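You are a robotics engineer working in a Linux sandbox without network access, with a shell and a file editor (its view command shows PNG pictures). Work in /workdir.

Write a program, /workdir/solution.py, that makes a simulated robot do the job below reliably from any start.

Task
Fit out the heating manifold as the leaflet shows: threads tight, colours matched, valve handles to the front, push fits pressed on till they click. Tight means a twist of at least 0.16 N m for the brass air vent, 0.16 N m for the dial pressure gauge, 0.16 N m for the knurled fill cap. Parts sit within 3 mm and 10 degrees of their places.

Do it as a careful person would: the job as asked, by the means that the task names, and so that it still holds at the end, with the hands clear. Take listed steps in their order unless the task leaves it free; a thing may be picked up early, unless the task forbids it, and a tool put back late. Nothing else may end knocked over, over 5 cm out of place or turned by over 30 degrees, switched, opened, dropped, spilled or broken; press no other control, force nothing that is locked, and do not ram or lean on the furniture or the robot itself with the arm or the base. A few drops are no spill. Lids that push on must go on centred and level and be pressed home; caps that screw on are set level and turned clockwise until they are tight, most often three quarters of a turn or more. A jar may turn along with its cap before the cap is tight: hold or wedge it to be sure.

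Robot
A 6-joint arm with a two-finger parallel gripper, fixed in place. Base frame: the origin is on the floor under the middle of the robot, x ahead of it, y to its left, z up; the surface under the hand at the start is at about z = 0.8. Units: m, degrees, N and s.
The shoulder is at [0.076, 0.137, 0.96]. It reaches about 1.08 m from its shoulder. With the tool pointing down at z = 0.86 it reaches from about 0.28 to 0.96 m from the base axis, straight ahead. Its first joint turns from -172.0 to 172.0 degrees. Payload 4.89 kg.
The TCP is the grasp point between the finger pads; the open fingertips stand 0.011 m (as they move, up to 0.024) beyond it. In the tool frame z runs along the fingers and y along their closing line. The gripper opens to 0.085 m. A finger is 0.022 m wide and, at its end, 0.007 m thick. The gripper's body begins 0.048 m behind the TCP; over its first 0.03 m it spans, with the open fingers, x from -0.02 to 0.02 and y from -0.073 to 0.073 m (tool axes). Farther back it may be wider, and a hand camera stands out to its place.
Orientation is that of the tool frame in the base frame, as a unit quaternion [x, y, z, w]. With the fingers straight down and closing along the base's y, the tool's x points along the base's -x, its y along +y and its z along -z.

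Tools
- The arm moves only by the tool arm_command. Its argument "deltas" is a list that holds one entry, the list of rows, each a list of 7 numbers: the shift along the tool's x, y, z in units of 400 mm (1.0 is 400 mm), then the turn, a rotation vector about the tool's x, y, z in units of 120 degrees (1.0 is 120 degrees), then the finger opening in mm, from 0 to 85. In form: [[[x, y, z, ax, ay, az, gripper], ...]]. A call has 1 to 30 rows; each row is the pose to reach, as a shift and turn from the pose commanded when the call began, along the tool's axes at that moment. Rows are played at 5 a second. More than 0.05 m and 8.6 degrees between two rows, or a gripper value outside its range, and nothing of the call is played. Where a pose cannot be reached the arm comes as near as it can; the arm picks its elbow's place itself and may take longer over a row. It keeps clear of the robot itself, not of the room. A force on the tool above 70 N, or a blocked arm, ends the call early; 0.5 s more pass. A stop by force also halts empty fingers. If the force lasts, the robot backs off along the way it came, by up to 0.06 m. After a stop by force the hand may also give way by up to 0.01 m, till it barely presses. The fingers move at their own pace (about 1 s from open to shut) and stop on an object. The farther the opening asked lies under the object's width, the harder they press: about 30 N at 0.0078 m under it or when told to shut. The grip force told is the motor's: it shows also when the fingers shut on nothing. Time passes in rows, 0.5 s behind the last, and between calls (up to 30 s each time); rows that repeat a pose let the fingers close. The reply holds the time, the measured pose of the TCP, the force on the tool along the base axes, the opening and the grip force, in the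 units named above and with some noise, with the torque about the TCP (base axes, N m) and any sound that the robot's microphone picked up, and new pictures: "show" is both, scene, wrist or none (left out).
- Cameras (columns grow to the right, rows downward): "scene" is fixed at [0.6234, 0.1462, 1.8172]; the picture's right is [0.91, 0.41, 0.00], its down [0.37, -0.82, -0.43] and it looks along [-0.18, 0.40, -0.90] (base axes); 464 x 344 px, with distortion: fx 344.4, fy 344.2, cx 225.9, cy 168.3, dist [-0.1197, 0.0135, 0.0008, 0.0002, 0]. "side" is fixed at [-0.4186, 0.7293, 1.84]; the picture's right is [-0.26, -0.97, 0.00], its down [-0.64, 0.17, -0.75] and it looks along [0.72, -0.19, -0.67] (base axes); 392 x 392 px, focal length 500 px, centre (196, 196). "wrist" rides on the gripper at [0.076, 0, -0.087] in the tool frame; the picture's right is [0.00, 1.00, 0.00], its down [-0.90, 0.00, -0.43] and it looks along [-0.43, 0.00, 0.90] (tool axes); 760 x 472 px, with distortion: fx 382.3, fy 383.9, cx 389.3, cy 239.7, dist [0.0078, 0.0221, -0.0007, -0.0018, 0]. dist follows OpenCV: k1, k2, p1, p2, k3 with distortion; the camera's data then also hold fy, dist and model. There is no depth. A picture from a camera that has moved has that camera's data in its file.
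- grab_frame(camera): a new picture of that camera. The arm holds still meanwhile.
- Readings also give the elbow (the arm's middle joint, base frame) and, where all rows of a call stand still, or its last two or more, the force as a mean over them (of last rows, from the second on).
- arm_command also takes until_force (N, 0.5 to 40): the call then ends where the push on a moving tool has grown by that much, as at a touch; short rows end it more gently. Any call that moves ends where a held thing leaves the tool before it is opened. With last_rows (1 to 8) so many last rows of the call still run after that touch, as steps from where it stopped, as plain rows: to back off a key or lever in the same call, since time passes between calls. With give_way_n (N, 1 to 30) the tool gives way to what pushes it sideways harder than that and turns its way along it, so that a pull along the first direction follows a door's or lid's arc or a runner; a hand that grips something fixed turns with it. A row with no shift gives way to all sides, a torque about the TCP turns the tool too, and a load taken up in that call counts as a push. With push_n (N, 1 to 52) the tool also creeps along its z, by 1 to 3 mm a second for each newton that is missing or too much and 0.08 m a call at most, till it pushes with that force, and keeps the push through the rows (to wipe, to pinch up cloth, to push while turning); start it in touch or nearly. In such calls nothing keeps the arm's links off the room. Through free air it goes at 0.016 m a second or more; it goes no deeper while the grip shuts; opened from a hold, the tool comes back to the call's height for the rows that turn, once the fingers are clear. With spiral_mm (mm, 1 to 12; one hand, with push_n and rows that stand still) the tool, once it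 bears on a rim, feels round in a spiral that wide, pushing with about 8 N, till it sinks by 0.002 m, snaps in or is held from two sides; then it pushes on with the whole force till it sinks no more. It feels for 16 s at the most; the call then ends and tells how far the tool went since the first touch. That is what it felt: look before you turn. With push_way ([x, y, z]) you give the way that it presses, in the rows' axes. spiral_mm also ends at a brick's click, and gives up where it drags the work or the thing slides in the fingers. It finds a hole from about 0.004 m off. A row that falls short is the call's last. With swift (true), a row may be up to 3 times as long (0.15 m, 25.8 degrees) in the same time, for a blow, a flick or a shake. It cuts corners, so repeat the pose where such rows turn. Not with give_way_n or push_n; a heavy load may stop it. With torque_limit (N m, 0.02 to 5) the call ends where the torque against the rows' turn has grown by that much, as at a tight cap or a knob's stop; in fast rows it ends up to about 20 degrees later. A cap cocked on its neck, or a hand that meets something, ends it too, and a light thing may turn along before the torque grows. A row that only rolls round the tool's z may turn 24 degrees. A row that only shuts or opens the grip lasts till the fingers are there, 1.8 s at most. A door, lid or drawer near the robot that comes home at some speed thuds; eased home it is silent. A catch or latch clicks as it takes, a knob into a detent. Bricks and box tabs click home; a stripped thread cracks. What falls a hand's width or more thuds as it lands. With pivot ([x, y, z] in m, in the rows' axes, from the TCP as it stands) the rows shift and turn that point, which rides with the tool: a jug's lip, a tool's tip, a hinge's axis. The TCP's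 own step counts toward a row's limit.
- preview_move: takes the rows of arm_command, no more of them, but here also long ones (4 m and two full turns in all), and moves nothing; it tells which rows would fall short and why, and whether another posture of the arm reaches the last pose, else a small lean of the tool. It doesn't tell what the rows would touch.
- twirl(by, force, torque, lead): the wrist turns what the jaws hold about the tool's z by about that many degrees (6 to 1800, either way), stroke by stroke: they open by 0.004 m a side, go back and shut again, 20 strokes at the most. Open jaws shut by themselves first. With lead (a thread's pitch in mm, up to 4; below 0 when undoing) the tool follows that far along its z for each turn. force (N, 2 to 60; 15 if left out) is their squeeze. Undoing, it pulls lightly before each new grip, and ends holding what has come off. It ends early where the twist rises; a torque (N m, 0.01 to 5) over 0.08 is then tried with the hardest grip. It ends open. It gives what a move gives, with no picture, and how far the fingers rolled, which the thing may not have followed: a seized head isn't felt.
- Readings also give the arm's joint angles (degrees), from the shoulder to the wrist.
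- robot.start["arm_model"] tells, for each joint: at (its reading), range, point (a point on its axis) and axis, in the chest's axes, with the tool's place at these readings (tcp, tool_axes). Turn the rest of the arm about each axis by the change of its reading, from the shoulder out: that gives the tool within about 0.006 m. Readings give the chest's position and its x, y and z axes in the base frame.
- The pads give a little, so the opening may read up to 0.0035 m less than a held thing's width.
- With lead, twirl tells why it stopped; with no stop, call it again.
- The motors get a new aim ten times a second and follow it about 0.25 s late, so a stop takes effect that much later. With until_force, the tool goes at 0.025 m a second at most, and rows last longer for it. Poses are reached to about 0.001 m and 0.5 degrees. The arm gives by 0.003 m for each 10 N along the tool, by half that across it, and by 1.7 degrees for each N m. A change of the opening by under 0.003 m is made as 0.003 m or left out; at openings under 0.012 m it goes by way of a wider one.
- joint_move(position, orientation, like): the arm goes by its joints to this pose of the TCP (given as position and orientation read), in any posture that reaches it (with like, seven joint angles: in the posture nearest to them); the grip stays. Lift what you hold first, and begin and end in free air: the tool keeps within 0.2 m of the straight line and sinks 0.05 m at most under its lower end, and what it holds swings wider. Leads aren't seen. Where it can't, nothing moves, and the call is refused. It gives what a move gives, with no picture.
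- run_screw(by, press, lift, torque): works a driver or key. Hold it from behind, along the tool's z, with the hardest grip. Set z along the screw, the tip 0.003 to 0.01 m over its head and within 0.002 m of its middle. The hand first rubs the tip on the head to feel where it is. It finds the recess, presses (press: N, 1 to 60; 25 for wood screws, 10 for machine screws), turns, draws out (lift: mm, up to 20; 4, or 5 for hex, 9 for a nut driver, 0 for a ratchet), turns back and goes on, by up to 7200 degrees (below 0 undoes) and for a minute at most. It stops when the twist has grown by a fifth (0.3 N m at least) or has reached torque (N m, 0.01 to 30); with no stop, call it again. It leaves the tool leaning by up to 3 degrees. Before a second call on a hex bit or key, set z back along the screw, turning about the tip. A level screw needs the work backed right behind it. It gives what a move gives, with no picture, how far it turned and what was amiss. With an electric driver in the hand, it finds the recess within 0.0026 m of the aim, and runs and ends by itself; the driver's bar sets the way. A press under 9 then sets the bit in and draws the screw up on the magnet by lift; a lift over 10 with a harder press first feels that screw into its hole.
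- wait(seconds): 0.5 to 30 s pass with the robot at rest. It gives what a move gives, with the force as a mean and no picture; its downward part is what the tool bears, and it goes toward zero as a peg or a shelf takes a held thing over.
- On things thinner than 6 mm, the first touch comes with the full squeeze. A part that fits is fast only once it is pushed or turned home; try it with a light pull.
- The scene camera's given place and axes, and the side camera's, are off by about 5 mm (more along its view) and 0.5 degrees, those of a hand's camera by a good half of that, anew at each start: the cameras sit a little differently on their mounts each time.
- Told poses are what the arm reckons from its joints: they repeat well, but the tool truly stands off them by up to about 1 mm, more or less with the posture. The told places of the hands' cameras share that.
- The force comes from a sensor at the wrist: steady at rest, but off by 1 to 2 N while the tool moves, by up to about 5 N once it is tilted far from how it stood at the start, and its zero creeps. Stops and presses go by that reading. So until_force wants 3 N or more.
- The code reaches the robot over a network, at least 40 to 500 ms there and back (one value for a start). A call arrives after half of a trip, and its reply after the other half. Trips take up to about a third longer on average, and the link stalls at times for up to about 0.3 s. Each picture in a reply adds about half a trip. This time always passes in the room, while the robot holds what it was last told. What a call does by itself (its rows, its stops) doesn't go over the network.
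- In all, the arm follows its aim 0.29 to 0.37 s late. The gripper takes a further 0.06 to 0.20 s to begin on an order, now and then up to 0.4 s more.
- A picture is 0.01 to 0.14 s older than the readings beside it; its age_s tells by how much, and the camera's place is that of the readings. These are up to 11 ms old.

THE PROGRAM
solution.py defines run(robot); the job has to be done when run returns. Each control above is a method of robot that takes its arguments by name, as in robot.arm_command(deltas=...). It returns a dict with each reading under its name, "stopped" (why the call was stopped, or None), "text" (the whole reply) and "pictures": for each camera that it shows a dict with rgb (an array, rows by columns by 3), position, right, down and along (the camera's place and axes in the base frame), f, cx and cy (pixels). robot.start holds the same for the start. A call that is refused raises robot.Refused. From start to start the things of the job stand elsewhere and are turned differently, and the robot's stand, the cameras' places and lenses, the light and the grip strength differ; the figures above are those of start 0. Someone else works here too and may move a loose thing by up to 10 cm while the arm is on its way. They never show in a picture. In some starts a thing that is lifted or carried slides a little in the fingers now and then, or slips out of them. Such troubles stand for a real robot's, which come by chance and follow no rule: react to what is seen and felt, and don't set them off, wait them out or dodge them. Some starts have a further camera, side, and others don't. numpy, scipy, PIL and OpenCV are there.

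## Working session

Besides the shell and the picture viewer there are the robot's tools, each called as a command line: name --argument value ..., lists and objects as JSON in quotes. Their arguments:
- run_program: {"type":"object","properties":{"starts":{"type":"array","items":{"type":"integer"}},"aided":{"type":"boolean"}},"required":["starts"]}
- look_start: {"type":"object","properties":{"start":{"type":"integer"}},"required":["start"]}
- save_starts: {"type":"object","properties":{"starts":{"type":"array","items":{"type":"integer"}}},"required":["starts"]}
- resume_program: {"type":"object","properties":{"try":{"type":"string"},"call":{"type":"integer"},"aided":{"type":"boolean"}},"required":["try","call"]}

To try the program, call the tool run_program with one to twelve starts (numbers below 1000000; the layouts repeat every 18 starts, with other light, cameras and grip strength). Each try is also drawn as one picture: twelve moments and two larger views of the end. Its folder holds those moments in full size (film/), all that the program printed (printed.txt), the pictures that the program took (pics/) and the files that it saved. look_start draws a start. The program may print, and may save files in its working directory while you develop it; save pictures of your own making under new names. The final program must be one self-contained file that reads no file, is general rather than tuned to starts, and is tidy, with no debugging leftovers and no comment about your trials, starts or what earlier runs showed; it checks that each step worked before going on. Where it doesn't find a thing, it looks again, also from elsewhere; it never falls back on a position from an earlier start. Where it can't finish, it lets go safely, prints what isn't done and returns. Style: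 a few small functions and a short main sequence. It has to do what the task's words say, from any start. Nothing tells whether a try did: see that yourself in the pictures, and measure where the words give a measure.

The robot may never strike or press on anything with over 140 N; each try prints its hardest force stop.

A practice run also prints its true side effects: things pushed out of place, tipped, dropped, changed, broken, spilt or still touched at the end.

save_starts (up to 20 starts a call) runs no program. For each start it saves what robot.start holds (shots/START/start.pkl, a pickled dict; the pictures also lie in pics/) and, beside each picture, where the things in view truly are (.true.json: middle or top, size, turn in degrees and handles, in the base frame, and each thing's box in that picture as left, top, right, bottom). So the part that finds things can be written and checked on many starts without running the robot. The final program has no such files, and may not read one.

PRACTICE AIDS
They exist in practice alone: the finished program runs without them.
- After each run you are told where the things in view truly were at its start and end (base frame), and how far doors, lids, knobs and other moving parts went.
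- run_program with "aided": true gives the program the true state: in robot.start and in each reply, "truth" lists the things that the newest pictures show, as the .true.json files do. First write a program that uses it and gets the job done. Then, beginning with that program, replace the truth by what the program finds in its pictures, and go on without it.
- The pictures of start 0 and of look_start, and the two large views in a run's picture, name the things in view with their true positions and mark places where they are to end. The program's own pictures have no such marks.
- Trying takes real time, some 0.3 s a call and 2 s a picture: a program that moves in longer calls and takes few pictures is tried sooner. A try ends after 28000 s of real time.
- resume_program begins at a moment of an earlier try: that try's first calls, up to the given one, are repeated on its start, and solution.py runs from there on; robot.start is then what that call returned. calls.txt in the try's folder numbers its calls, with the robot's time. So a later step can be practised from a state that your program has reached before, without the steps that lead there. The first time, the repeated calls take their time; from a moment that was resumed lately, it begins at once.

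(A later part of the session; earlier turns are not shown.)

```bash
cd /workdir && ls runs | tail -20 && ls runs/024_start150* && cat runs/024_start150*/log.txt | cut -c1-220 | head -200
```

```text
020_start130
020_start135
020_start138
020_start139
020_start140
020_start141
020_start142
021_start139
022_start139
023_start144
023_start145
023_start146
023_start147
023_start156
023_start157
024_start148
024_start149
024_start150
024_start152
024_start153
calls.txt
film
film.png
log.txt
meta.pkl
pics
printed.txt
solution.py
survey1066.pkl
survey154.pkl
survey444.pkl
survey531.pkl
survey638.pkl
survey75.pkl
survey931.pkl
   0.0 #0 find_manifold  cpu 0
  32.0 #14 survey  cpu 6
 115.4       search air vent [(1.51, [-229, -164]), (0.52, [100, -138]), (0.3, [77, 35])]
 115.4       search pressure gauge [(1.11, [-139, -182]), (0.29, [432, 54]), (0.16, [120, -42])]
 115.4       search fill cap [(1.8, [99, -132]), (0.32, [-414, 129]), (0.27, [142, 31])]
 115.4       search red valve [(1.16, [-261, 0]), (0.48, [261, 42]), (0.41, [-283, 170])]
 115.4       search blue valve [(1.35, [-261, 69]), (0.49, [-492, 86]), (0.49, [260, -68])]
 115.4       search yellow valve [(1.11, [-261, -69]), (0.49, [258, 33]), (0.43, [-231, -200])]
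 115.4       search red tail [(1.6, [255, 55]), (0.8, [255, -54]), (0.6, [-263, -20])]
 115.4       search blue tail [(1.35, [255, -54]), (0.61, [-261, 43]), (0.3, [-466, -13])]
 115.4       search yellow tail [(1.4, [255, 1]), (0.59, [-261, -95]), (0.38, [-234, -233])]
 115.4       search cap on the red tail [(2.07, [347, -225]), (1.94, [67, -220]), (1.89, [207, -231]), (1.0, [232, 155]), (0.82, [466, 39])]
 115.4       air vent mid [-229.9 -164.     8. ] axis [0.09, -0.99, 0.06] | off truth [ 1.3 -0.4 -1.3] tilt 87/90 yaw -106.0
 115.4       pressure gauge mid [-139.8 -182.9    6.2] axis [0.01, -0.03, 1.0] | off truth [ 0.1 -0.3 -0.1] tilt 2/0 yaw -69.0
 115.4       fill cap mid [  99.2 -132.3    2.7] axis [0.0, -0.02, 1.0] | off truth [ 1.  -1.8  1.5] tilt 1/0 yaw 77.0
 115.4       red valve mid [-261.5    0.1   22.6] axis [-0.0, -0.01, 1.0] | off truth [ 1.  -0.6 -0.7] tilt 0/0 yaw -45.0
 115.4       blue valve mid [-261.8   69.9   23. ] axis [-0.0, -0.01, 1.0] | off truth [ 0.8 -0.1 -0.3] tilt 1/0 yaw -45.0
 115.4       yellow valve mid [-261.8  -69.4   22. ] axis [0.0, -0.02, 1.0] | off truth [ 0.7  0.6 -1.4] tilt 1/0 yaw -45.0
 115.4       red tail mid [255.4  55.   39.8] axis [-0.0, 0.02, 1.0] | off truth [ 1.2 -0.8  1.5] tilt 1/0 yaw -45.0
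 115.4       blue tail mid [255.5 -54.2  40.2] axis [-0.01, -0.01, 1.0] | off truth [ 1.1 -1.2  1.9] tilt 1/0 yaw -45.0
 115.4       yellow tail mid [255.    1.8  36.7] axis [0.01, -0.02, 1.0] | off truth [ 1.5  0.5 -1.5] tilt 1/0 yaw -45.0
 115.4       cap on the red tail mid [ 347.4 -225.6   -1.4] axis [0.02, -0.01, 1.0] | off truth [ 0.7 -1.6  1.4] tilt 1/0 yaw 18.0
 115.4       cap on the blue tail mid [  67.9 -220.2   -2.1] axis [-0.02, 0.01, 1.0] | off truth [ 1.3 -1.3  0.6] tilt 1/0 yaw 43.0
 115.4       cap on the yellow tail mid [ 207.9 -231.9   -1.6] axis [-0.01, 0.0, 1.0] | off truth [ 1.2 -2.   1.1] tilt 0/0 yaw -93.0
 115.4 #75 inspect red valve cpu 70
 158.5       settle 2 10 1.25
 158.5       settle 2 1 1.22
 158.5       settle 2 5 1.23
 158.5       settle 2 1 1.23
 158.5       mid [-262.4   -0.4   24.5] axis [0.0, -0.0, 1.0] | off truth [ 0.2 -1.   1.2] tilt 0/0 yaw -45.0
 158.5 #80 plan red valve cpu 71
 158.5       lean 0 tip at [ 0.   0.  21.5] to_port True tool axis at goal [0.0, -0.0, -1.0]
 158.5 #80 pick red valve cpu 73
 165.6       settle 1 1 1.25
 165.6       settle 3 1 1.24
 169.5     #84 {'until_force': 4} tcp [-262.    -0.7   40. ] roll 1 force=[-0.2, -0.5, 1.2] gripper=0.0351
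 173.1       width 25.2 grip 31
 173.1 FAULT red valve drop
 179.4 PRINT red valve: it slipped out of the fingers
 179.4 #90 free_hand red valve cpu 73
 181.2 #91 let_go red valve cpu 73
 184.2 #93 survey  cpu 73
 263.0       search air vent [(1.51, [-227, -163])]
 263.0       search pressure gauge [(1.09, [-139, -183])]
 263.0       search fill cap [(1.83, [99, -132])]
 263.0       search red valve [(1.14, [-206, -18]), (0.56, [-288, 170]), (0.49, [443, 50])]
 263.0       search blue valve [(1.36, [-261, 70])]
 263.0       search yellow valve [(1.16, [-261, -69])]
 263.0       search red tail [(1.52, [255, 55])]
 263.0       search blue tail [(1.28, [255, -53])]
 263.0       search yellow tail [(1.36, [255, 2])]
 263.0       search cap on the red tail [(2.01, [347, -225]), (1.97, [67, -220]), (1.92, [207, -231])]
 263.0       air vent mid [-227.9 -163.9    7.7] axis [0.1, -0.99, 0.06] | off truth [ 0.4 -0.2 -1.6] tilt 86/90 yaw -42.0
 263.0       pressure gauge mid [-139.6 -183.     5.7] axis [0.01, -0.02, 1.0] | off truth [ 0.3 -0.5 -0.6] tilt 1/0 yaw -69.0
 263.0       fill cap mid [  99.5 -132.1    2.3] axis [-0.01, -0.03, 1.0] | off truth [ 1.2 -1.7  1. ] tilt 2/0 yaw 77.0
 263.0       red valve mid [-206.7  -18.8    9. ] axis [0.53, -0.84, 0.16] | off truth [ 0.7 -0.5  0.2] tilt 81/81 yaw -36.0
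 263.0       blue valve mid [-261.9   70.2   22.6] axis [-0.0, -0.01, 1.0] | off truth [ 0.9  0.2 -0.7] tilt 1/0 yaw -45.0
 263.0       yellow valve mid [-261.8  -69.3   21.5] axis [0.0, -0.02, 1.0] | off truth [ 0.6  0.8 -1.9] tilt 1/0 yaw -45.0
 263.0       red tail mid [255.2  55.5  38.7] axis [-0.0, 0.02, 1.0] | off truth [ 1.  -0.3  0.4] tilt 1/0 yaw -45.0
 263.0       blue tail mid [255.5 -53.9  39.1] axis [-0.0, -0.0, 1.0] | off truth [ 1.1 -0.9  0.8] tilt 0/0 yaw -45.0
 263.0       yellow tail mid [255.1   2.1  36.3] axis [0.0, -0.01, 1.0] | off truth [ 1.6  0.7 -2. ] tilt 1/0 yaw -45.0
 263.0       cap on the red tail mid [ 347.5 -225.4   -1.4] axis [0.02, -0.01, 1.0] | off truth [ 0.8 -1.4  1.3] tilt 1/0 yaw 18.0
 263.0       cap on the blue tail mid [  67.8 -220.1   -2.1] axis [-0.01, 0.01, 1.0] | off truth [ 1.2 -1.2  0.6] tilt 1/0 yaw 43.0
 263.0       cap on the yellow tail mid [ 207.4 -231.8   -1.5] axis [0.03, 0.02, 1.0] | off truth [ 0.7 -1.9  1.2] tilt 2/0 yaw -93.0
 263.0 #154 inspect red valve cpu 104
 305.6       settle 2 10 1.30
 305.6       settle 2 1 1.31
 305.6       settle 2 5 1.30
 305.6       settle 2 1 1.31
 321.0       settle 5 10 1.25
 321.0       settle 5 1 1.23
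 321.0       settle 5 5 1.23
 321.0       settle 5 1 1.23
 321.0       mid [-207.2  -18.6   11. ] axis [0.52, -0.84, 0.16] | off truth [ 0.5 -0.3  0.7] tilt 81/81 yaw -36.0
 321.0 #165 plan red valve cpu 107
 321.0       lean 45 tip at [ 0.  6. 56.] to_port True tool axis at goal [0.71, -0.0, -0.71]
 321.0 #165 pick red valve cpu 108
 329.7       settle 1 1 1.37
 329.7       settle 6 1 1.21
 333.9     #169 {'until_force': 4} tcp [-189.5  -55.2   27.5] roll 149 force=[-0.1, -4.6, 1.0] gripper=0.0357
 338.9       width 24.9 grip 38
 338.9 #171 set_in red valve cpu 108
 343.4 #172 check_hold red valve cpu 108
 344.4       change [ 0.1 -0.4 -0.1 -0.6 -0.1  0. ] width 24.9
 344.4       before mid [-87.5   1.  136.2] axis [0.0, -0.01, 1.0] | off truth [0.5 0.7 0.9] tilt 0/2 yaw -45.0
 344.4       after  mid [-87.6   1.  136.2] axis [0.01, -0.01, 1.0] | off truth [0.4 0.7 0.9] tilt 1/2 yaw -45.0
 349.6     #175 {'until_force': 5} foot [-86.9   1.   70.9] roll 112 stopped=row 9: F force=[0.2, -2.0, 0.3] gripper=0.0249
 351.6     #176 {'push_n': 8} foot [-86.8   0.6  71. ] roll 112 force=[1.4, -0.7, 7.1] gripper=0.0249
 354.0     #177 {'spiral_mm': 4, 'push_n': 8} foot [-87.2   0.5  64.9] roll 112 stopped=row 2: it sank and bears again, or is held from two sides force=[0.1, -1.8, 0.9] gripper=0.0249 the too=[0.0008, 0.0002, -0.0063]
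 354.0 #177 let_go red valve cpu 109
 357.2 #179 press_home red valve cpu 109
 366.1     #182 {'until_force': 28} tcp [-87.7   0.6 141.4] roll 93 stopped=row 19: F heard=snap force=[-1.9, -0.9, 2.7] gripper=0.0
 367.5 #183 verify red valve cpu 109
 378.8       settle 2 2 1.31
 378.8       VERIFY red valve 1.31 [-0.4  0.1  0.3 -0.1  0.1 -0.5]  off truth [0.8 0.1 0.6] tilt 0/0 yaw -45.0
 378.8 #188 inspect blue valve cpu 110
 386.8       settle 2 10 1.29
 386.8       settle 2 1 1.27
 386.8       settle 2 5 1.24
 386.8       settle 2 1 1.26
 386.8       mid [-262.2   69.7   24.3] axis [0.0, -0.0, 1.0] | off truth [ 0.4 -0.3  1.1] tilt 0/0 yaw -45.0
 386.8 #192 plan blue valve cpu 111
 386.8       lean 15 tip at [-2.1 -0.6 21.8] to_port True tool axis at goal [-0.07, 0.25, -0.97]
 386.8 #192 pick blue valve cpu 112
 393.4       settle 1 1 1.30
 393.4       settle 3 1 1.29
 397.3     #196 {'until_force': 4} tcp [-261.6   65.1   38.8] roll -1 force=[-0.3, -2.3, 0.5] gripper=0.0351
 401.1       width 25.2 grip 31
 401.1 FAULT blue valve perch
 408.2     #200 {'until_force': 4} foot [-33.1   0.5  77.7] roll -17 stopped=row 16: F force=[0.4, -1.5, 0.8] gripper=0.0252
 408.2 #200 let_go blue valve cpu 112
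 411.2 #202 press_home blue valve cpu 112
 419.9     #205 {'until_force': 28} tcp [-27.5   0.1 124. ] roll -16 force=[0.0, -3.8, 10.4] gripper=0.0
 425.7     #207 {'until_force': 38} tcp [-28.1   0.  124.2] roll -16 force=[0.6, -4.8, 10.7] gripper=0.0
 427.5 PRINT blue valve: it did not click
 427.5 #208 free_hand blue valve cpu 112
 429.3 #209 inspect blue valve cpu 112
 434.9     #210 {'until_force': 8} tcp [-40.3  -6.3 202. ] roll 50 force=[-0.3, -0.7, 0.4] gripper=0.0
 442.9       settle 2 10 0.90
 442.9       settle 2 1 0.83
 442.9       settle 2 5 0.84
 442.9       settle 2 1 0.94
 458.4       settle 5 10 1.12
 458.4       settle 5 1 1.13
 458.4       settle 5 5 1.12
 458.4       settle 5 1 1.11
 458.4       mid [-47.5   4.5  96.6] axis [0.61, -0.13, -0.78] | off truth [ 0.9 -0.8  1. ] tilt 141/38 yaw -46.0
 458.4 #220 plan blue valve cpu 115
 458.4       lean 90 tip at [-4.4  1.2 42. ] to_port False tool axis at goal [0.0, -0.26, -0.97]
 458.4 #220 pick blue valve cpu 122
 476.6       settle 1 1 0.96
 476.6       settle 6 1 1.06
 480.6     #224 {'until_force': 4} tcp [-37.6 -15.7  92.2] roll -39 force=[0.8, -7.4, 1.7] gripper=0.0351
 484.6       width 25.2 grip 31
 484.6 #226 lay_down blue valve cpu 122
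 489.6 #227 check_hold blue valve cpu 122
 490.6       change [ 3.7 -1.1  0.1 -0.8 -2.4  0. ] width 25.2
 490.6       before mid [   8.8 -125.5   36.2] axis [1.0, -0.01, -0.01] | off truth [-2.7  0.2  0.1] tilt 90/70 yaw 39.0
 490.6       after  mid [   8.9 -124.8   38.7] axis [1.0, -0.02, -0.05] | off truth [-2.3  0.8  2.5] tilt 93/70 yaw 39.0
 495.4     #229 {'until_force': 4} foot [ -19.9 -124.5   16.5] roll -94 stopped=row 14: F force=[-1.4, 0.8, 0.7] gripper=0.0252
 495.4 #229 let_go blue valve cpu 123
 498.7 #231 inspect blue valve cpu 123
 511.7       settle 2 10 1.31
 511.7       settle 2 1 1.31
 511.7       settle 2 5 1.31
 511.7       settle 2 1 1.30
 527.0       settle 5 10 1.27
 527.0       settle 5 1 1.27
 527.0       settle 5 5 1.27
 527.0       settle 5 1 1.23
 527.0       mid [   7.2 -102.8    6.4] axis [1.0, -0.09, 0.0] | off truth [ 0.5 -0.9  0.9] tilt 90/90 yaw -140.0
 527.0 #242 plan blue valve cpu 126
 527.0       lean 45 tip at [ 0.8 -3.1 50.8] to_port True tool axis at goal [-0.68, -0.18, -0.71]
 527.0 #242 pick blue valve cpu 127
 539.9       settle 1 1 1.09
 539.9       settle 6 1 1.19
 544.1     #247 {'until_force': 4} tcp [  44.2 -106.7   20.1] roll -113 force=[0.0, -0.7, -0.5] gripper=0.0351
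 548.5       width 26.1 grip 34
 548.5 #249 set_in blue valve cpu 127
 554.6 #250 check_hold blue valve cpu 127
 555.6       change [ 0.1 -0.5  0.8 -0.2  0.  -0. ] width 26.1
 555.6       before mid [-28.9   0.2 136.1] axis [0.0, -0.0, 1.0] | off truth [1.6 0.5 0.9] tilt 0/179 yaw 132.0
 555.6       after  mid [-29.3   0.1 136.8] axis [0.01, -0.0, 1.0] | off truth [1.1 0.3 1.6] tilt 0/179 yaw 132.0
 560.1     #253 {'until_force': 5} foot [-29.1   0.6  76. ] roll 53 stopped=row 6: F force=[-0.8, 0.7, -2.1] gripper=0.0261
 562.1     #254 {'push_n': 8} foot [-29.2   0.2  58.6] roll 53 force=[-0.5, 4.0, 4.3] gripper=0.0261
 562.1 #254 let_go blue valve cpu 128
 565.9 #256 press_home blue valve cpu 128
 575.1     #259 {'until_force': 28} tcp [-28.7   1.  141.4] roll 74 stopped=row 19: F force=[-1.1, -1.6, 2.1] gripper=0.0
 580.8     #261 {'until_force': 38} tcp [-29.3  -0.3 141.5] roll 74 stopped=row 17: F force=[-1.2, -0.4, 2.4] gripper=0.0
 582.2 PRINT blue valve: it did not click
 582.2 #262 free_hand blue valve cpu 129
 584.0 #263 inspect blue valve cpu 129
 593.7       settle 2 10 1.03
 593.7       settle 2 1 1.04
 593.7       settle 2 5 1.04
 593.7       settle 2 1 1.06
 609.0       settle 5 10 1.04
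 609.0       settle 5 1 1.04
 609.0       settle 5 5 1.03
 609.0       settle 5 1 1.03
 609.0       mid [-28.6  -0.2  88.3] axis [-0.0, 0.0, -1.0] | off truth [ 0.7 -0.6  1.2] tilt 180/180 yaw 132.0
 609.0 #274 plan blue valve cpu 131
 609.0       lean 105 tip at [-4.4  0.  23.2] to_port False tool axis at goal [0.26, 0.0, -0.97]
 609.0 #274 pick blue valve cpu 139
 626.4       settle 1 1 1.20
 626.4       settle 6 1 1.01
 630.3     #278 {'until_force': 4} tcp [-29.4 -18.6 101. ] roll 1 force=[0.5, -7.8, 1.5] gripper=0.036
 634.1       width 26.1 grip 32
 634.1 #280 lay_down blue valve cpu 139
 639.8 #281 check_hold blue valve cpu 139
 640.8       change [-0.7  0.   0.7  0.1  0.2  0. ] width 26.1
 640.8       before mid [  10.3 -125.9   37.1] axis [1.0, 0.0, 0.0] | off truth [-0.5 -0.9  0.9] tilt 90/90 yaw -135.0
 640.8       after  mid [  11.  -125.9   36.5] axis [1.0, 0.0, 0.01] | off truth [ 0.1 -0.9  0.3] tilt 90/90 yaw -135.0
 646.4     #283 {'until_force': 4} foot [ -20.  -125.6    6.9] roll -88 stopped=row 18: F force=[-0.1, -1.9, 1.4] gripper=0.0261
 646.4 #283 let_go blue valve cpu 140
 649.3 #285 inspect blue valve cpu 140
 662.1       settle 2 10 1.12
 662.1       settle 2 1 1.23
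 662.1       settle 2 5 1.24
 662.1       settle 2 1 1.26
```

```bash
cd /workdir && cat runs/024_start150/log.txt | cut -c1-200 | awk '/FAULT red tail/{f=1} f' | grep -v settle | grep -v -E "(air vent|pressure gauge|fill cap|cap on the)" | head -130
```

```text
 821.6 FAULT red tail drop
 827.6 PRINT red tail: it slipped out of the fingers
 827.6 #360 free_hand red tail cpu 154
 829.4 #361 let_go red tail cpu 154
 832.4 #363 survey  cpu 154
 940.3       search red tail [(0.75, [255, -54]), (0.55, [241, 57]), (0.4, [-280, 192])]
 940.3       search blue tail [(1.34, [255, -54])]
 940.3       search yellow tail [(1.34, [255, 1])]
 940.3       red tail None
 940.3       blue tail mid [255.5 -54.3  39.6] axis [-0.01, -0.01, 1.0] | off truth [ 1.1 -1.1  1.5] tilt 1/0 yaw -45.0
 940.3       yellow tail mid [255.2   1.5  37.8] axis [-0.01, -0.01, 1.0] | off truth [ 1.7  0.4 -0.4] tilt 1/0 yaw -45.0
 940.3 #444 inspect red tail cpu 181
 977.7 PRINT red tail: it is not where it was looked for
 977.7 #449 free_hand red tail cpu 185
 982.8 #450 survey  cpu 185
1091.1       search red tail [(0.78, [255, -54]), (0.51, [247, 52]), (0.38, [-280, 191])]
1091.1       search blue tail [(1.22, [255, -53])]
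1091.1       search yellow tail [(1.38, [254, 1])]
1091.1       red tail None
1091.1       blue tail mid [255.2 -54.   38.9] axis [-0.01, -0.02, 1.0] | off truth [ 0.9 -0.7  0.8] tilt 1/0 yaw -45.0
1091.1       yellow tail mid [255.    1.5  38.8] axis [0.0, -0.02, 1.0] | off truth [1.4 0.3 0.7] tilt 1/0 yaw -45.0
1091.1 #531 inspect red tail cpu 209
1125.9 PRINT red tail: it is not where it was looked for
1125.9 #536 free_hand red tail cpu 212
1130.8 #537 survey  cpu 212
1267.3       search red tail [(0.87, [255, -55]), (0.53, [266, 56]), (0.47, [275, -125])]
1267.3       search blue tail [(0.92, [255, 0]), (0.41, [-500, -157]), (0.37, [-556, 128])]
1267.3       search yellow tail [(0.57, [-307, 198]), (0.3, [22, -36]), (0.22, [128, 167])]
1267.3       red tail mid [256. -55.  39.] axis [-0.03, 0.01, 1.0] | off truth [ 1.6 -1.7  0.9] tilt 2/0 yaw -45.0
1267.3       blue tail mid [255.1   0.9  38.4] axis [-0.01, -0.01, 1.0] | off truth [ 1.5 -0.3  0.3] tilt 1/0 yaw -45.0
1267.3       yellow tail None
1267.3 #638 inspect red tail cpu 259
1325.5       mid [254.9 -54.6  39.2] axis [0.0, -0.0, 1.0] | off truth [ 0.5 -1.3  1.1] tilt 0/0 yaw -45.0
1325.5 #649 plan red tail cpu 270
1325.5       lean 0 tip at [ 0.   0.  51.8] to_port True tool axis at goal [0.0, 0.0, -1.0]
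1325.5 #649 pick red tail cpu 274
1348.4     #653 {'until_force': 4} tcp [254.8 -54.4  69.2] roll 2 force=[0.1, -1.3, 0.1] gripper=0.0237
1353.0       width 14.7 grip 30
1353.0 #655 set_in red tail cpu 274
1356.1 #656 check_hold red tail cpu 275
1357.1       change [-0.1  0.3 -0.   0.5  0.3 -0. ] width 14.7
1357.1       before mid [-87.5   1.1 192.4] axis [-0.0, 0.0, 1.0] | off truth [0.5 0.  1.3] tilt 0/0 yaw -21.0
1357.1       after  mid [-87.5   1.  192.4] axis [-0.01, -0.01, 1.0] | off truth [ 0.5 -0.2  1.3] tilt 1/0 yaw -21.0
1363.4     #659 {'until_force': 5} foot [-86.7   0.1  98.3] roll 3 stopped=row 16: F force=[1.2, -1.3, 0.9] gripper=0.0147
1363.4 #659 let_go red tail cpu 275
1366.2 #661 press_home red tail cpu 275
1373.4     #664 {'until_force': 28} tcp [-87.1  -0.  211.2] roll 3 stopped=row 17: F force=[0.1, -1.9, 3.0] gripper=0.0
1378.7     #666 {'until_force': 38} tcp [-87.   -0.1 211. ] roll 3 stopped=row 17: F force=[0.2, -1.7, 2.9] gripper=0.0
1380.1 PRINT red tail: it did not click
1380.1 #667 free_hand red tail cpu 276
1381.9 #668 inspect red tail cpu 276
1410.5       mid [-87.1  -0.3 143.3] axis [0.0, -0.0, 1.0] | off truth [ 0.2 -0.7  1.2] tilt 0/0 yaw -21.0
1410.5 #679 plan red tail cpu 286
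1410.5       lean 0 tip at [ 0.  0. 50.] to_port True tool axis at goal [0.0, 0.0, -1.0]
1410.5 #679 pick red tail cpu 289
1432.5     #683 {'until_force': 4} tcp [-87.1  -0.1 172.3] roll 4 force=[0.8, -2.1, 0.5] gripper=0.0237
1437.0       width 14.7 grip 32
1437.0 #685 set_in red tail cpu 289
1438.1 #686 check_hold red tail cpu 290
1439.1       change [-0.4 -0.9 -0.5 -1.1  0.5 -0. ] width 14.7
1439.1       before mid [-87.2   0.  191.8] axis [0.0, -0.0, 1.0] | off truth [ 0.1 -0.4  0.6] tilt 0/0 yaw -20.0
1439.1       after  mid [-87.2   0.  191.2] axis [0.01, -0.02, 1.0] | off truth [ 0.1 -0.4  0.1] tilt 1/0 yaw -20.0
1445.5     #689 {'until_force': 5} foot [-87.4   0.3  97.6] roll 4 stopped=row 16: F force=[0.8, -0.6, 1.3] gripper=0.0147
1445.5 #689 let_go red tail cpu 291
1448.2 #691 press_home red tail cpu 291
1455.3     #694 {'until_force': 28} tcp [-87.3   0.4 211.1] roll 3 stopped=row 17: F force=[0.5, -1.9, 3.5] gripper=0.0
1460.7     #696 {'until_force': 38} tcp [-86.9   0.3 211.1] roll 3 stopped=row 17: F force=[0.7, -1.9, 3.2] gripper=0.0
1462.1 PRINT red tail: it did not click
1462.1 #697 free_hand red tail cpu 291
1463.9 #698 inspect red tail cpu 291
1492.4       mid [-86.9  -0.6 143.2] axis [0.0, -0.0, 1.0] | off truth [ 0.4 -1.   1.1] tilt 0/0 yaw -21.0
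1492.4 #709 plan red tail cpu 301
1492.4       lean 0 tip at [ 0.  0. 50.] to_port True tool axis at goal [0.0, 0.0, -1.0]
1492.4 #709 pick red tail cpu 304
1515.3     #713 {'until_force': 4} tcp [-86.9  -0.6 172.2] roll -26 force=[0.1, -1.6, 0.6] gripper=0.0243
1519.8       width 14.7 grip 32
1519.8 #715 set_in red tail cpu 305
1521.7 #716 check_hold red tail cpu 305
1522.7       change [-0.3 -0.5  0.1 -0.9  0.4  0. ] width 14.7
1522.7       before mid [-87.   -0.4 192.7] axis [-0.0, 0.0, 1.0] | off truth [ 0.3 -0.8  1.6] tilt 0/0 yaw -50.0
1522.7       after  mid [-87.   -0.6 192.7] axis [-0.0, -0.01, 1.0] | off truth [ 0.3 -1.   1.6] tilt 1/0 yaw -50.0
1529.2     #719 {'until_force': 5} foot [-87.2   0.4  98.4] roll 3 stopped=row 17: F force=[0.9, -1.1, 0.7] gripper=0.0147
1529.2 #719 let_go red tail cpu 306
1532.2 #721 press_home red tail cpu 306
1539.2     #724 {'until_force': 28} tcp [-87.2   1.1 211.3] roll 3 stopped=row 17: F force=[0.7, -1.8, 3.1] gripper=0.0
1544.6     #726 {'until_force': 38} tcp [-87.6   0.1 211.3] roll 3 stopped=row 17: F force=[0.5, -2.0, 2.8] gripper=0.0
1546.0 PRINT red tail: it did not click
1546.0 #727 free_hand red tail cpu 306
1547.8 #728 inspect red tail cpu 306
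1576.9       mid [-86.9  -0.3 143.1] axis [0.0, -0.0, 1.0] | off truth [ 0.4 -0.7  1. ] tilt 0/0 yaw -51.0
1576.9 #739 plan red tail cpu 317
1576.9       lean 0 tip at [ 0.  0. 50.] to_port True tool axis at goal [0.0, 0.0, -1.0]
1576.9 #739 pick red tail cpu 321
1599.8     #743 {'until_force': 4} tcp [-87.   -0.1 171.8] roll 7 force=[0.6, -1.4, 0.1] gripper=0.0243
1604.6       width 14.7 grip 33
1604.6 #745 set_in red tail cpu 321
1605.6 #746 check_hold red tail cpu 321
1606.6       change [ 0.9  0.9 -0.3  1.2 -1.2 -0. ] width 14.7
1606.6       before mid [-86.4   0.2 192.9] axis [-0.0, -0.0, 1.0] | off truth [ 0.2 -0.9  0.7] tilt 0/0 yaw -47.0
1606.6       after  mid [-86.4   0.2 192.6] axis [-0.0, -0.03, 1.0] | off truth [ 0.2 -0.9  0.4] tilt 2/0 yaw -47.0
1613.1     #749 {'until_force': 5} foot [-87.    0.6  97.9] roll 3 stopped=row 17: F force=[0.9, -0.1, 1.2] gripper=0.0147
1613.1 #749 let_go red tail cpu 322
1616.0 #751 press_home red tail cpu 322
1623.2     #754 {'until_force': 28} tcp [-87.9  -0.  211.1] roll 4 stopped=row 17: F force=[0.5, -1.8, 3.4] gripper=0.0
1628.5     #756 {'until_force': 38} tcp [-87.6   0.5 211.2] roll 3 stopped=row 17: F force=[0.7, -1.8, 2.6] gripper=0.0
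1629.9 PRINT red tail: it did not click
1629.9 #757 free_hand red tail cpu 322
1631.7 #758 inspect red tail cpu 322
1660.7       mid [-87.   -0.6 143.1] axis [0.0, -0.0, 1.0] | off truth [ 0.2 -1.   0.9] tilt 0/0 yaw -47.0
1660.7 #769 plan red tail cpu 333
1660.7       lean 0 tip at [ 0.  0. 50.] to_port True tool axis at goal [0.0, 0.0, -1.0]
1660.7 #769 pick red tail cpu 336
1683.7     #773 {'until_force': 4} tcp [-86.9  -0.2 172.4] roll -27 force=[0.8, -1.1, 0.4] gripper=0.0237
1688.3       width 14.7 grip 31
1688.3 #775 set_in red tail cpu 336
1690.2 #776 check_hold red tail cpu 336
1691.2       change [ 0.2  0.3  0.3  0.8 -0.4  0. ] width 14.7
1691.2       before mid [-87.3   0.2 192.9] axis [-0.0, -0.0, 1.0] | off truth [-0.  -0.3  0.8] tilt 0/0 yaw -77.0
1691.2       after  mid [-87.3  -0.2 193.2] axis [-0.0, -0.02, 1.0] | off truth [-0.  -0.6  1.1] tilt 1/0 yaw -77.0
1697.7     #779 {'until_force': 5} foot [-86.8   0.1  98.3] roll 3 stopped=row 17: F force=[0.5, -1.7, 0.7] gripper=0.0147
1697.7 #779 let_go red tail cpu 338
1700.6 #781 press_home red tail cpu 338
1707.7     #784 {'until_force': 28} tcp [-86.9   0.3 211. ] roll 3 stopped=row 17: F force=[1.1, -1.4, 2.8] gripper=0.0
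1713.2     #786 {'until_force': 38} tcp [-87.3   0.4 211. ] roll 4 stopped=row 17: F force=[0.9, -2.1, 2.7] gripper=0.0
1714.6 PRINT red tail: it did not click
1714.6 #787 free_hand red tail cpu 338
1716.4 #788 inspect blue tail cpu 338
1743.3       mid [254.5   0.5  39. ] axis [0.0, -0.0, 1.0] | off truth [ 0.9 -0.7  0.9] tilt 0/0 yaw -45.0
1743.3 #799 plan blue tail cpu 347
1743.3       lean 0 tip at [ 0.   0.  55.8] to_port True tool axis at goal [0.0, 0.0, -1.0]
```

```bash
cd /workdir && cat dev/src/00_head.py dev/src/40_parts.py dev/src/45_find.py
```

```text
"""Fit out a heating manifold: screw in vent, gauge and fill cap, then press on valves, tails and caps.

Poses are 4 x 4 matrices in the base frame, often stacked. The manifold's frame lies on its base plate, x along the
ports and y away from the labels. A part's frame lies in the middle of its foot, z along its axis.
"""
from dataclasses import dataclass
from functools import cached_property
from typing import NamedTuple

import cv2
import numpy as np
from scipy.optimize import least_squares
from scipy.spatial import cKDTree
from scipy.spatial.transform import Rotation

MM = 0.001
X, Y, Z = np.eye(3)


class Trouble(Exception):
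    """A step did not work out."""


class HemmedIn(Trouble):
    """The fingers cannot get at a part."""


# ---------------------------------------------------------------- geometry

def norm(v):
    return np.linalg.norm(v, axis=-1)


def unit(v):
    return v / np.maximum(norm(v), 1e-12)[..., None]


def dot(a, b):
    return (a * b).sum(-1)


def angle(a, b):
    return np.degrees(np.arccos(np.clip(dot(unit(a), unit(b)), -1, 1)))


def frame(origin, x=X, z=Z):
    """The pose at origin with this z axis and its x axis as near to x as can be."""
    origin, x, z = np.broadcast_arrays(origin, x, unit(z))
    y = unit(np.cross(z, x))
    pose = np.zeros(origin.shape[:-1] + (4, 4))
    pose[..., :3, :] = np.stack([np.cross(y, z), y, z, origin], -1)
    pose[..., 3, 3] = 1
    return pose


def shift(vector):
    return frame(np.asarray(vector, float))


def turn(axis, degrees):
    return step(np.concatenate(np.broadcast_arrays(0 * X, np.radians(degrees)[..., None] * axis), -1))


def step(six):
    """The pose for a shift and a rotation vector."""
    pose = shift(six[..., :3])
    pose[..., :3, :3] = Rotation.from_rotvec(six[..., 3:].reshape(-1, 3)).as_matrix().reshape(six.shape[:-1] + (3, 3))
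    return pose


def step_between(a, b):
    between = np.linalg.inv(a) @ b
    return np.r_[between[:3, 3], Rotation.from_matrix(between[:3, :3]).as_rotvec()]


def place(pose, points):
    return points @ np.swapaxes(pose[..., :3, :3], -1, -2) + pose[..., None, :3, 3]


def local(pose, points):
    return (points - pose[..., None, :3, 3]) @ pose[..., :3, :3]


def origin(pose):
    return pose[..., :3, 3]


def axis(pose, index=2):
    return pose[..., :3, index]


def heading(pose):
    return np.degrees(np.arctan2(pose[..., 1, 0], pose[..., 0, 0]))


def grid(*ranges):
    return np.stack(np.meshgrid(*ranges, indexing="ij"), -1).reshape(-1, len(ranges)).astype(float)


def around(count):
    """Unit vectors all round the z axis."""
    return axis(turn(Z, np.arange(count) * 360 / count), 0)


DOWN = frame(0 * X, -Y, -Z)  # fingers down, camera on the front side


# ---------------------------------------------------------------- the parts

class Shape:
    """A turned part. Its profile runs from foot to top: height and radius in mm, and the material that follows.

    telling names the materials to search for, hold the heights between which the fingers may take it, and sure
    the quality from which a fit is believed. A valve's handle is a box, given by its middle and half its size.
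    sunk is how deep the part stands in a hole, out of sight; whole is the same shape with nothing hidden.
    """

    def __init__(self, profile, telling, hold, sure, handle=None, sunk=0.0):
        self.whole = Shape(profile, telling, hold, sure, handle) if sunk else self
        self.profile, self.handle, self.sunk = np.array([row[:2] for row in profile]) * MM, handle, sunk
        self.length, self.radius = self.profile.max(0)
        self.middle, self.hold, self.sure = self.length / 2 * Z, np.array(hold) * MM, sure
        spots = []
        for start, end, row in zip(self.profile, self.profile[1:], profile):
            count = int(norm(end - start) / 0.0025) + 1
            piece = (end - start) / count
            spots += [(*start + piece * (k + 0.5), *unit(piece), norm(piece), row[2]) for k in range(count)]
        *columns, materials = zip(*spots)
        self.spots = np.array(columns)  # height, radius, slope along z and outward, length
        height, radius, rise, spread, length = self.spots
        area = np.cumsum(radius * length)
        picks = np.searchsorted(area, np.linspace(0, area[-1], 242)[1:-1])
        outward = axis(turn(Z, np.arange(len(picks)) * 137.5), 0)
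        self.skin = outward * radius[picks, None] + np.outer(height[picks], Z)
        self.normals = outward * rise[picks, None] - np.outer(spread[picks], Z)
        materials = np.where(height < sunk, "any", materials)[picks].tolist()
        if handle is not None:
            faces = np.repeat([X, -X, Y, -Y], 12, 0)
            across = np.tile(grid([0], [0], np.linspace(-0.9, 0.9, 12)), (4, 1))
            self.skin = np.vstack([self.skin, handle[0] + handle[1] * (faces + across)])
            self.normals, materials = np.vstack([self.normals, faces]), materials + [telling[0]] * len(faces)
        self.materials = np.array([list(MATERIALS).index(name) for name in materials])
        self.telling = [list(MATERIALS).index(name) for name in telling]
        self.patches = np.float32([np.equal(materials, name) for name in sorted(set(materials) - {"any"})]).T

    def seen_at(self, pose):
        return self if axis(pose)[2] > 0.9 else self.whole

    def contains(self, points, margin):
        """Whether points lie in the part when that is made so much thicker."""
        height, radii = points[..., 2], self.profile[1:-1]
        inside = norm(points[..., :2]) < np.interp(height, *radii.T) + margin
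        inside &= abs(height - self.length / 2) < self.length / 2 + margin
        if self.handle is not None:
            inside |= (abs(points - self.handle[0]) < self.handle[1] + margin).all(-1)
        return inside

    def outline(self, eye):
        """Points and tangents on the rims and the silhouette that show from the eye."""
        rims = self.profile[1:-1]
        points = [(around(24) * rims[:, 1, None, None] + Z * rims[:, 0, None, None]).reshape(-1, 3)]
        tangents = [np.tile(np.cross(Z, around(24)), (len(rims), 1))]
        height, radius, rise, spread, _ = self.spots[:, self.spots[2] > 0.3]
        cosine = (radius + spread / rise * (eye[2] - height)) / max(norm(eye[:2]), 1e-6)
        for side in (1, -1):
            bearing = np.arctan2(eye[1], eye[0]) + side * np.arccos(np.clip(cosine, -1, 1))
            outward = np.stack([np.cos(bearing), np.sin(bearing), 0 * bearing], -1)
            points.append((outward * radius[:, None] + np.outer(height, Z))[abs(cosine) < 1])
            tangents.append((outward * spread[:, None] + np.outer(rise, Z))[abs(cosine) < 1])
        if self.handle is not None:
            for index, count in ((1, 3), (2, 10)):
                ranges = [np.linspace(-0.7, 0.7, count) if k == index else (-1, 1) for k in range(3)]
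                points.append(self.handle[0] + self.handle[1] * grid(*ranges))
                tangents.append(np.tile(np.eye(3)[index], (4 * count, 1)))
        points, tangents = np.vstack(points), np.vstack(tangents)
        rays = points + unit(eye - points) * np.array([1, 2, 4, 7, 11, 16, 23, 32])[:, None, None] * MM
        shown = ~self.contains(rays, -0.15 * MM).any(0) & (points[:, 2] >= self.sunk)
        return points[shown], tangents[shown]


def valve(colour):
    return Shape([(0, 0, "any"), (0, 8.3, "steel"), (0, 12.7, "steel"), (3, 13.2, colour), (10, 13.2, "steel"),
                  (23, 11.3, "steel"), (24.5, 13, "steel"), (35.5, 13, "steel"), (37, 11.3, "steel"),
                  (50, 13.2, colour), (57, 13.2, "steel"), (60, 12.7, "steel"), (60, 8.3, "any"), (60, 0, "")],
                 [colour, "steel"], (0, 60), 0.85, np.array([[22.7, 0, 30], [2.3, 6, 15.7]]) * MM)


def tail(colour):
    return Shape([(0, 0, "any"), (0, 7.5, "copper"), (35, 7.5, colour), (65, 7.5, "copper"), (90, 7.5, "copper"),
                  (90, 6.4, "any"), (90, 0, "")], [colour, "copper"], (50, 90), 1.1, sunk=0.036)


VENT = Shape([(0, 0, "brass"), (0, 5.8, "brass"), (10, 5.8, "brass"), (10, 10.3, "brass"), (18, 10.3, "brass"),
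              (22, 15.8, "brass"), (55, 15.8, "brass"), (59.5, 4.7, "black"), (67, 4.7, "black"), (67, 0, "")],
             ["brass"], (22, 55), 0.85)
GAUGE = Shape([(0, 0, "brass"), (0, 5.8, "brass"), (10, 5.8, "brass"), (10, 9.3, "brass"), (24, 9.3, "black"),
               (24, 21.8, "black"), (43, 21.8, "black"), (44, 20.4, "white"), (44, 0, "")],
              ["black", "white"], (24, 43), 0.72)
FILL_CAP = Shape([(0, 0, "black"), (0, 5.5, "brass"), (0, 13.2, "brass"), (15, 13.2, "brass"), (17, 11.3, "brass"),
                  (17, 0, "")], ["brass"], (1, 15), 1.15)
CAP = Shape([(0, 0, "any"), (0, 8.3, "white"), (0, 11.8, "white"), (2, 12.4, "any"), (5.5, 12.4, "white"),
             (22.5, 12.4, "white"), (26, 9.7, "white"), (26, 0, "")], ["white"], (2, 23), 1.33)


@dataclass(eq=False)
class Part:
    """One part of the job. Its foot meets the port at the height entry, slips in to ready and is home at seat.

    quality tells how well it was seen at its pose, hidden that it does not show from where the hand sets out for it,
    hemmed_in how often in a row the fingers could not get at it.
    """
    name: str
    shape: Shape
    port: int
    entry: float
    ready: float
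    seat: float
    threaded: bool = False
    pose: np.ndarray = None
    quality: float = 0.0
    hidden: bool = False
    hemmed_in: int = 0
    goes: int = 0
    in_port: bool = False
    fast: bool = False
    done: bool = False


def leaflet():
    """The leaflet's steps in their order, each with its parts."""
    colours = list(enumerate(COLOURS, 1))
    return [[Part("air vent", VENT, 0, 0.0629, 0.0585, 0.0535, True)],
            [Part("pressure gauge", GAUGE, 4, 0.0629, 0.0585, 0.0535, True)],
            [Part("fill cap", FILL_CAP, 5, 0.0675, 0.0615, 0.0565, True)],
            [Part(f"{colour} valve", valve(colour), port, 0.076, 0.064, 0.0575) for port, colour in colours],
            [Part(f"{colour} tail", tail(colour), port, 0.1175, 0.0985, 0.0975) for port, colour in colours],
            [Part(f"cap on the {colour} tail", CAP, port, 0.1875, 0.169, 0.1675) for port, colour in colours]]


# ---------------------------------------------------------------- finding parts

RANDOM = np.random.default_rng(0)
UPRIGHT = turn(Z, np.zeros(5))


def toppled(shape):
    """The other stances that the part may rest in: lying, leaning and, if it is squat, upside down."""
    stances = np.concatenate([turn(around(16), 90), turn(around(8), 55), turn(around(6), 27), turn(X[None], 180)])
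    return stances if shape.length < 3 * shape.radius else stances[:-1]


def board_tone(views, bench):
    points = place(bench, grid(np.linspace(-0.32, 0.32, 33), np.linspace(-0.17, -0.07, 11), [BOARD]))
    pixels = [view.project(points) for view in views]
    return np.median(np.vstack([sample(view.tones, at)[sample(view.free, at) > 0]
                                for view, at in zip(views, pixels)]), 0)


def floor_under(bench, points, margin=0.0):
    """The height of the manifold's plate, the board or the table under the points."""
    x, y, _ = np.moveaxis(local(bench, points), -1, 0)
    on_plate = (abs(x) < 0.175 + margin) & (abs(y) < 0.05 + margin)
    on_board = (abs(x) < 0.33 + margin) & (abs(y + 0.035) < 0.14 + margin)
    return origin(bench)[2] + np.where(on_plate, 0, np.where(on_board, BOARD, TABLE))


def over_manifold(bench, points):
    at = (points - origin(bench)) @ bench[:3, :3]
    return (abs(at[..., 0]) < 0.18) & (abs(at[..., 1]) < 0.02)


def in_manifold(bench, points):
    return over_manifold(bench, points) & (points[..., 2] < origin(bench)[2] + BODY_TOP)


def grounded(bench, shape, poses):
    """The poses, raised or lowered until the part rests on the bench."""
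    skin = place(poses, shape.skin[::2])
    return shift((floor_under(bench, skin, -0.003) - skin[..., 2]).max(-1)[..., None] * Z) @ poses


def colour_score(views, shape, poses):
    """How well the colours in the views suit the part at each pose: its own on it, and others just round it."""
    sizes = shape.patches.sum(0)
    sums = np.zeros((4,) + poses.shape[:-2] + sizes.shape)
    for index, view in enumerate(views):
        some, seen = slice(index % 2, None, 2), np.linalg.inv(view.camera) @ poses
        points, normals = place(seen, shape.skin[some]), shape.normals[some] @ np.swapaxes(seen[..., :3, :3], -1, -2)
        facing = -dot(unit(points), normals)
        front, rim = (facing > 0.25) * facing, abs(facing) < 0.25
        likeness, free = view.evidence(view.pixels(points + normals * rim[..., None] * 0.003), shape.materials[some])
        sums += np.stack([front * free * likeness, front * (0.3 + 0.7 * free),
                          rim * free * np.maximum(likeness, 0), rim * free]) @ shape.patches[some]
    on, off = sums[::2] / (sums[1::2] + 0.01 * len(views) * sizes)
    return (on - 0.6 * off) @ (sizes ** 0.5 / (sizes ** 0.5).sum())


def bare_share(views, shape, pose):
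    """The share of the part's surroundings in the views that is bare board or table."""
    points, normals, bare, shown = place(pose, shape.skin), shape.normals @ pose[:3, :3].T, 0, 1
    for view in views:
        rim = abs(dot(unit(points - origin(view.camera)), normals)) < 0.25
        likeness, free = view.evidence(view.project(points[rim] + 0.003 * normals[rim]), np.array([[0], [1]]))
        bare, shown = bare + (free * (likeness.max(0) > 0)).sum(), shown + free.sum()
    return bare / shown


def ring_contrast(views, pose):
    """How much darker a cap is at the grey ring by its foot than just above and below; it tells its ends apart."""
    outward, contrasts = around(36), [0.0]
    rings = place(pose, outward * CAP.radius + np.array([1, 3.7, 9])[:, None, None] * MM * Z)
    for view in views:
        pixels = view.project(rings)
        below, ring, above = sample(view.tones, pixels)[..., 0]
        shown = dot(unit(origin(view.camera) - rings[1]), outward @ pose[:3, :3].T) * sample(view.free, pixels[1]) > 0.2
        contrasts += np.clip(np.minimum(above, below + 0.15) - ring, -0.1, 0.3)[shown].tolist()
    return np.mean(contrasts)


def twisted(views, shape, pose):
    """A valve's pose, turned about its axis to where the long edges and the colour of its handle show best."""
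    (middle, half), poses, scores = shape.handle, pose @ turn(Z, np.arange(360)), 0
    line = middle + np.outer(np.linspace(-0.8, 0.8, 9), half[2] * Z)
    for view in views:
        sight = unit((local(poses, origin(view.camera)[None]) - line) * [1, 1, 0])
        outward = np.array([np.cross(sight, Z), np.cross(Z, sight)])
        edges = line + np.sign(outward) * (half[1] - half[0]) * Y + half[0] * outward
        shown = (dot(edges, sight) > 0) | (abs(dot(edges, outward)) > shape.radius)
        deep, inner, outer = (view.project(place(poses, edges + k * MM * outward)) for k in (-1.5, -1, 1))
        likeness, free = view.evidence(deep, shape.telling[0])
        contrast = norm((sample(view.tones, inner) - sample(view.tones, outer)) * CONTRAST)
        scores = scores + (shown * free * contrast / (contrast + 0.3) * np.maximum(likeness + 1, 0)).sum((0, -1))
    return poses[np.argmax(scores)]


def seeds(views, bench, shape, count):
    """The places on the bench where the part's telling colours stand out most."""
    flat = grid(np.arange(-0.55, 0.55, 0.004), np.arange(-0.45, 0.3, 0.004), [0]).reshape(275, -1, 3)
    found, size = [], np.sqrt(shape.radius * shape.length / 2) / 0.008
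    for height in BOARD + np.array([shape.radius, shape.length * 0.6]):
        points, total, seen = place(bench, flat + height * Z), 0, 1.0
        for view in views:
            likeness, free = view.evidence(view.project(points), np.array(shape.telling)[:, None, None])
            total, seen = total + free * np.maximum([likeness[0], likeness.max(0)], -0.5), seen + free
        means = np.where(over_manifold(bench, points), -0.5, total / seen)
        contrast = sum(cv2.GaussianBlur(mean, (0, 0), size) - cv2.GaussianBlur(mean, (0, 0), 3 * size)
                       for mean in means)
        peaks = (contrast == cv2.dilate(contrast, np.ones((7, 7)))) & (contrast > 0)
        found += zip(contrast[peaks], points[peaks])
    places = []
    for _, point in sorted(found, key=lambda peak: -peak[0]):
        if all(norm((point - other)[:2]) > 0.02 for other in places):
            places.append(point)
    return places[:count]


def guesses_near(views, bench, shape, seed, stances):
    """For each stance the part's best pose near the seed, by colour alone, best first. The best of many are varied.

    The part rests on the bench, unless the seed is on the manifold, where it may be caught at any height.
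    """
    shape, count, sway = shape.seen_at(stances[0]), 40 if shape.handle is None else 160, 0.1 * (stances is not UPRIGHT)
    scatter = RANDOM.normal(0, 0.3 * shape.length, (len(stances), count, 3)) * RANDOM.random((count, 1)) ** 0.5
    middles = shift(seed + scatter) @ stances[:, None] @ turn(Z, RANDOM.uniform(0, 360, count))
    for spread in (1, 0.8, 0.6, 0.4, 0.3, 0.2, 0):
        poses = middles @ shift(-shape.middle)
        poses = poses if over_manifold(bench, seed) else grounded(bench, shape, poses)
        scores = colour_score(views, shape, poses) - 5 * in_manifold(bench, place(poses, shape.skin[::8])).mean(-1)
        best = np.take_along_axis(poses, np.argsort(-scores)[:, :2, None, None], 1)
        changes = RANDOM.normal(0, spread, (len(stances), 2, 10, 6)) * [0.005, 0.005, 0.005, sway, sway, 0.6]
        changes[:, :, 0] = 0
        middles = (best[:, :, None] @ shift(shape.middle) @ step(changes)).reshape(len(stances), -1, 4, 4)
    scores = scores.max(1)
    return scores.max(), best[np.argsort(-scores)[:6], 0]


def settle(views, shape, guesses, reaches=(4, 3, 2, 2)):
    """Fits the part's outline to the views from each guess. Returns the best fit's quality and pose."""
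    spread, results = [0.005, 0.005, 0.005, 0.15, 0.15, 0 if shape.handle is None else 0.3], []
    for guess in guesses:
        model = shape.seen_at(guess)
        pose, _, support = fit(views, model.outline, guess, guess @ shift(shape.middle), spread, reaches)
        quality = support + 0.3 * colour_score(views, model, pose) + 0.5 * bare_share(views, model, pose)
        results.append((quality + (1.5 * ring_contrast(views, pose) if shape is CAP else 0), pose))
    quality, pose = max(results, key=lambda result: result[0])
    return quality, pose if shape.handle is None else twisted(views, shape, pose)


def best_views(views, point, count=6):
    """The views that show the point from nearest by and with the most of what lies round it."""
    def worth(view):
        shown = sample(view.free, view.project(point + 0.025 * around(8))).mean()
        return shown ** 2 / norm(origin(view.camera) - point)

    return sorted((view for view in views if sample(view.free, view.project(point))), key=worth)[::-1][:count]


def middle_of(shape, pose):
    return origin(pose @ shift(shape.middle))


def swung(shape, pose, turns):
    """The pose after these turns about the part's middle."""
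    return pose @ shift(shape.middle) @ turns @ shift(-shape.middle)
```

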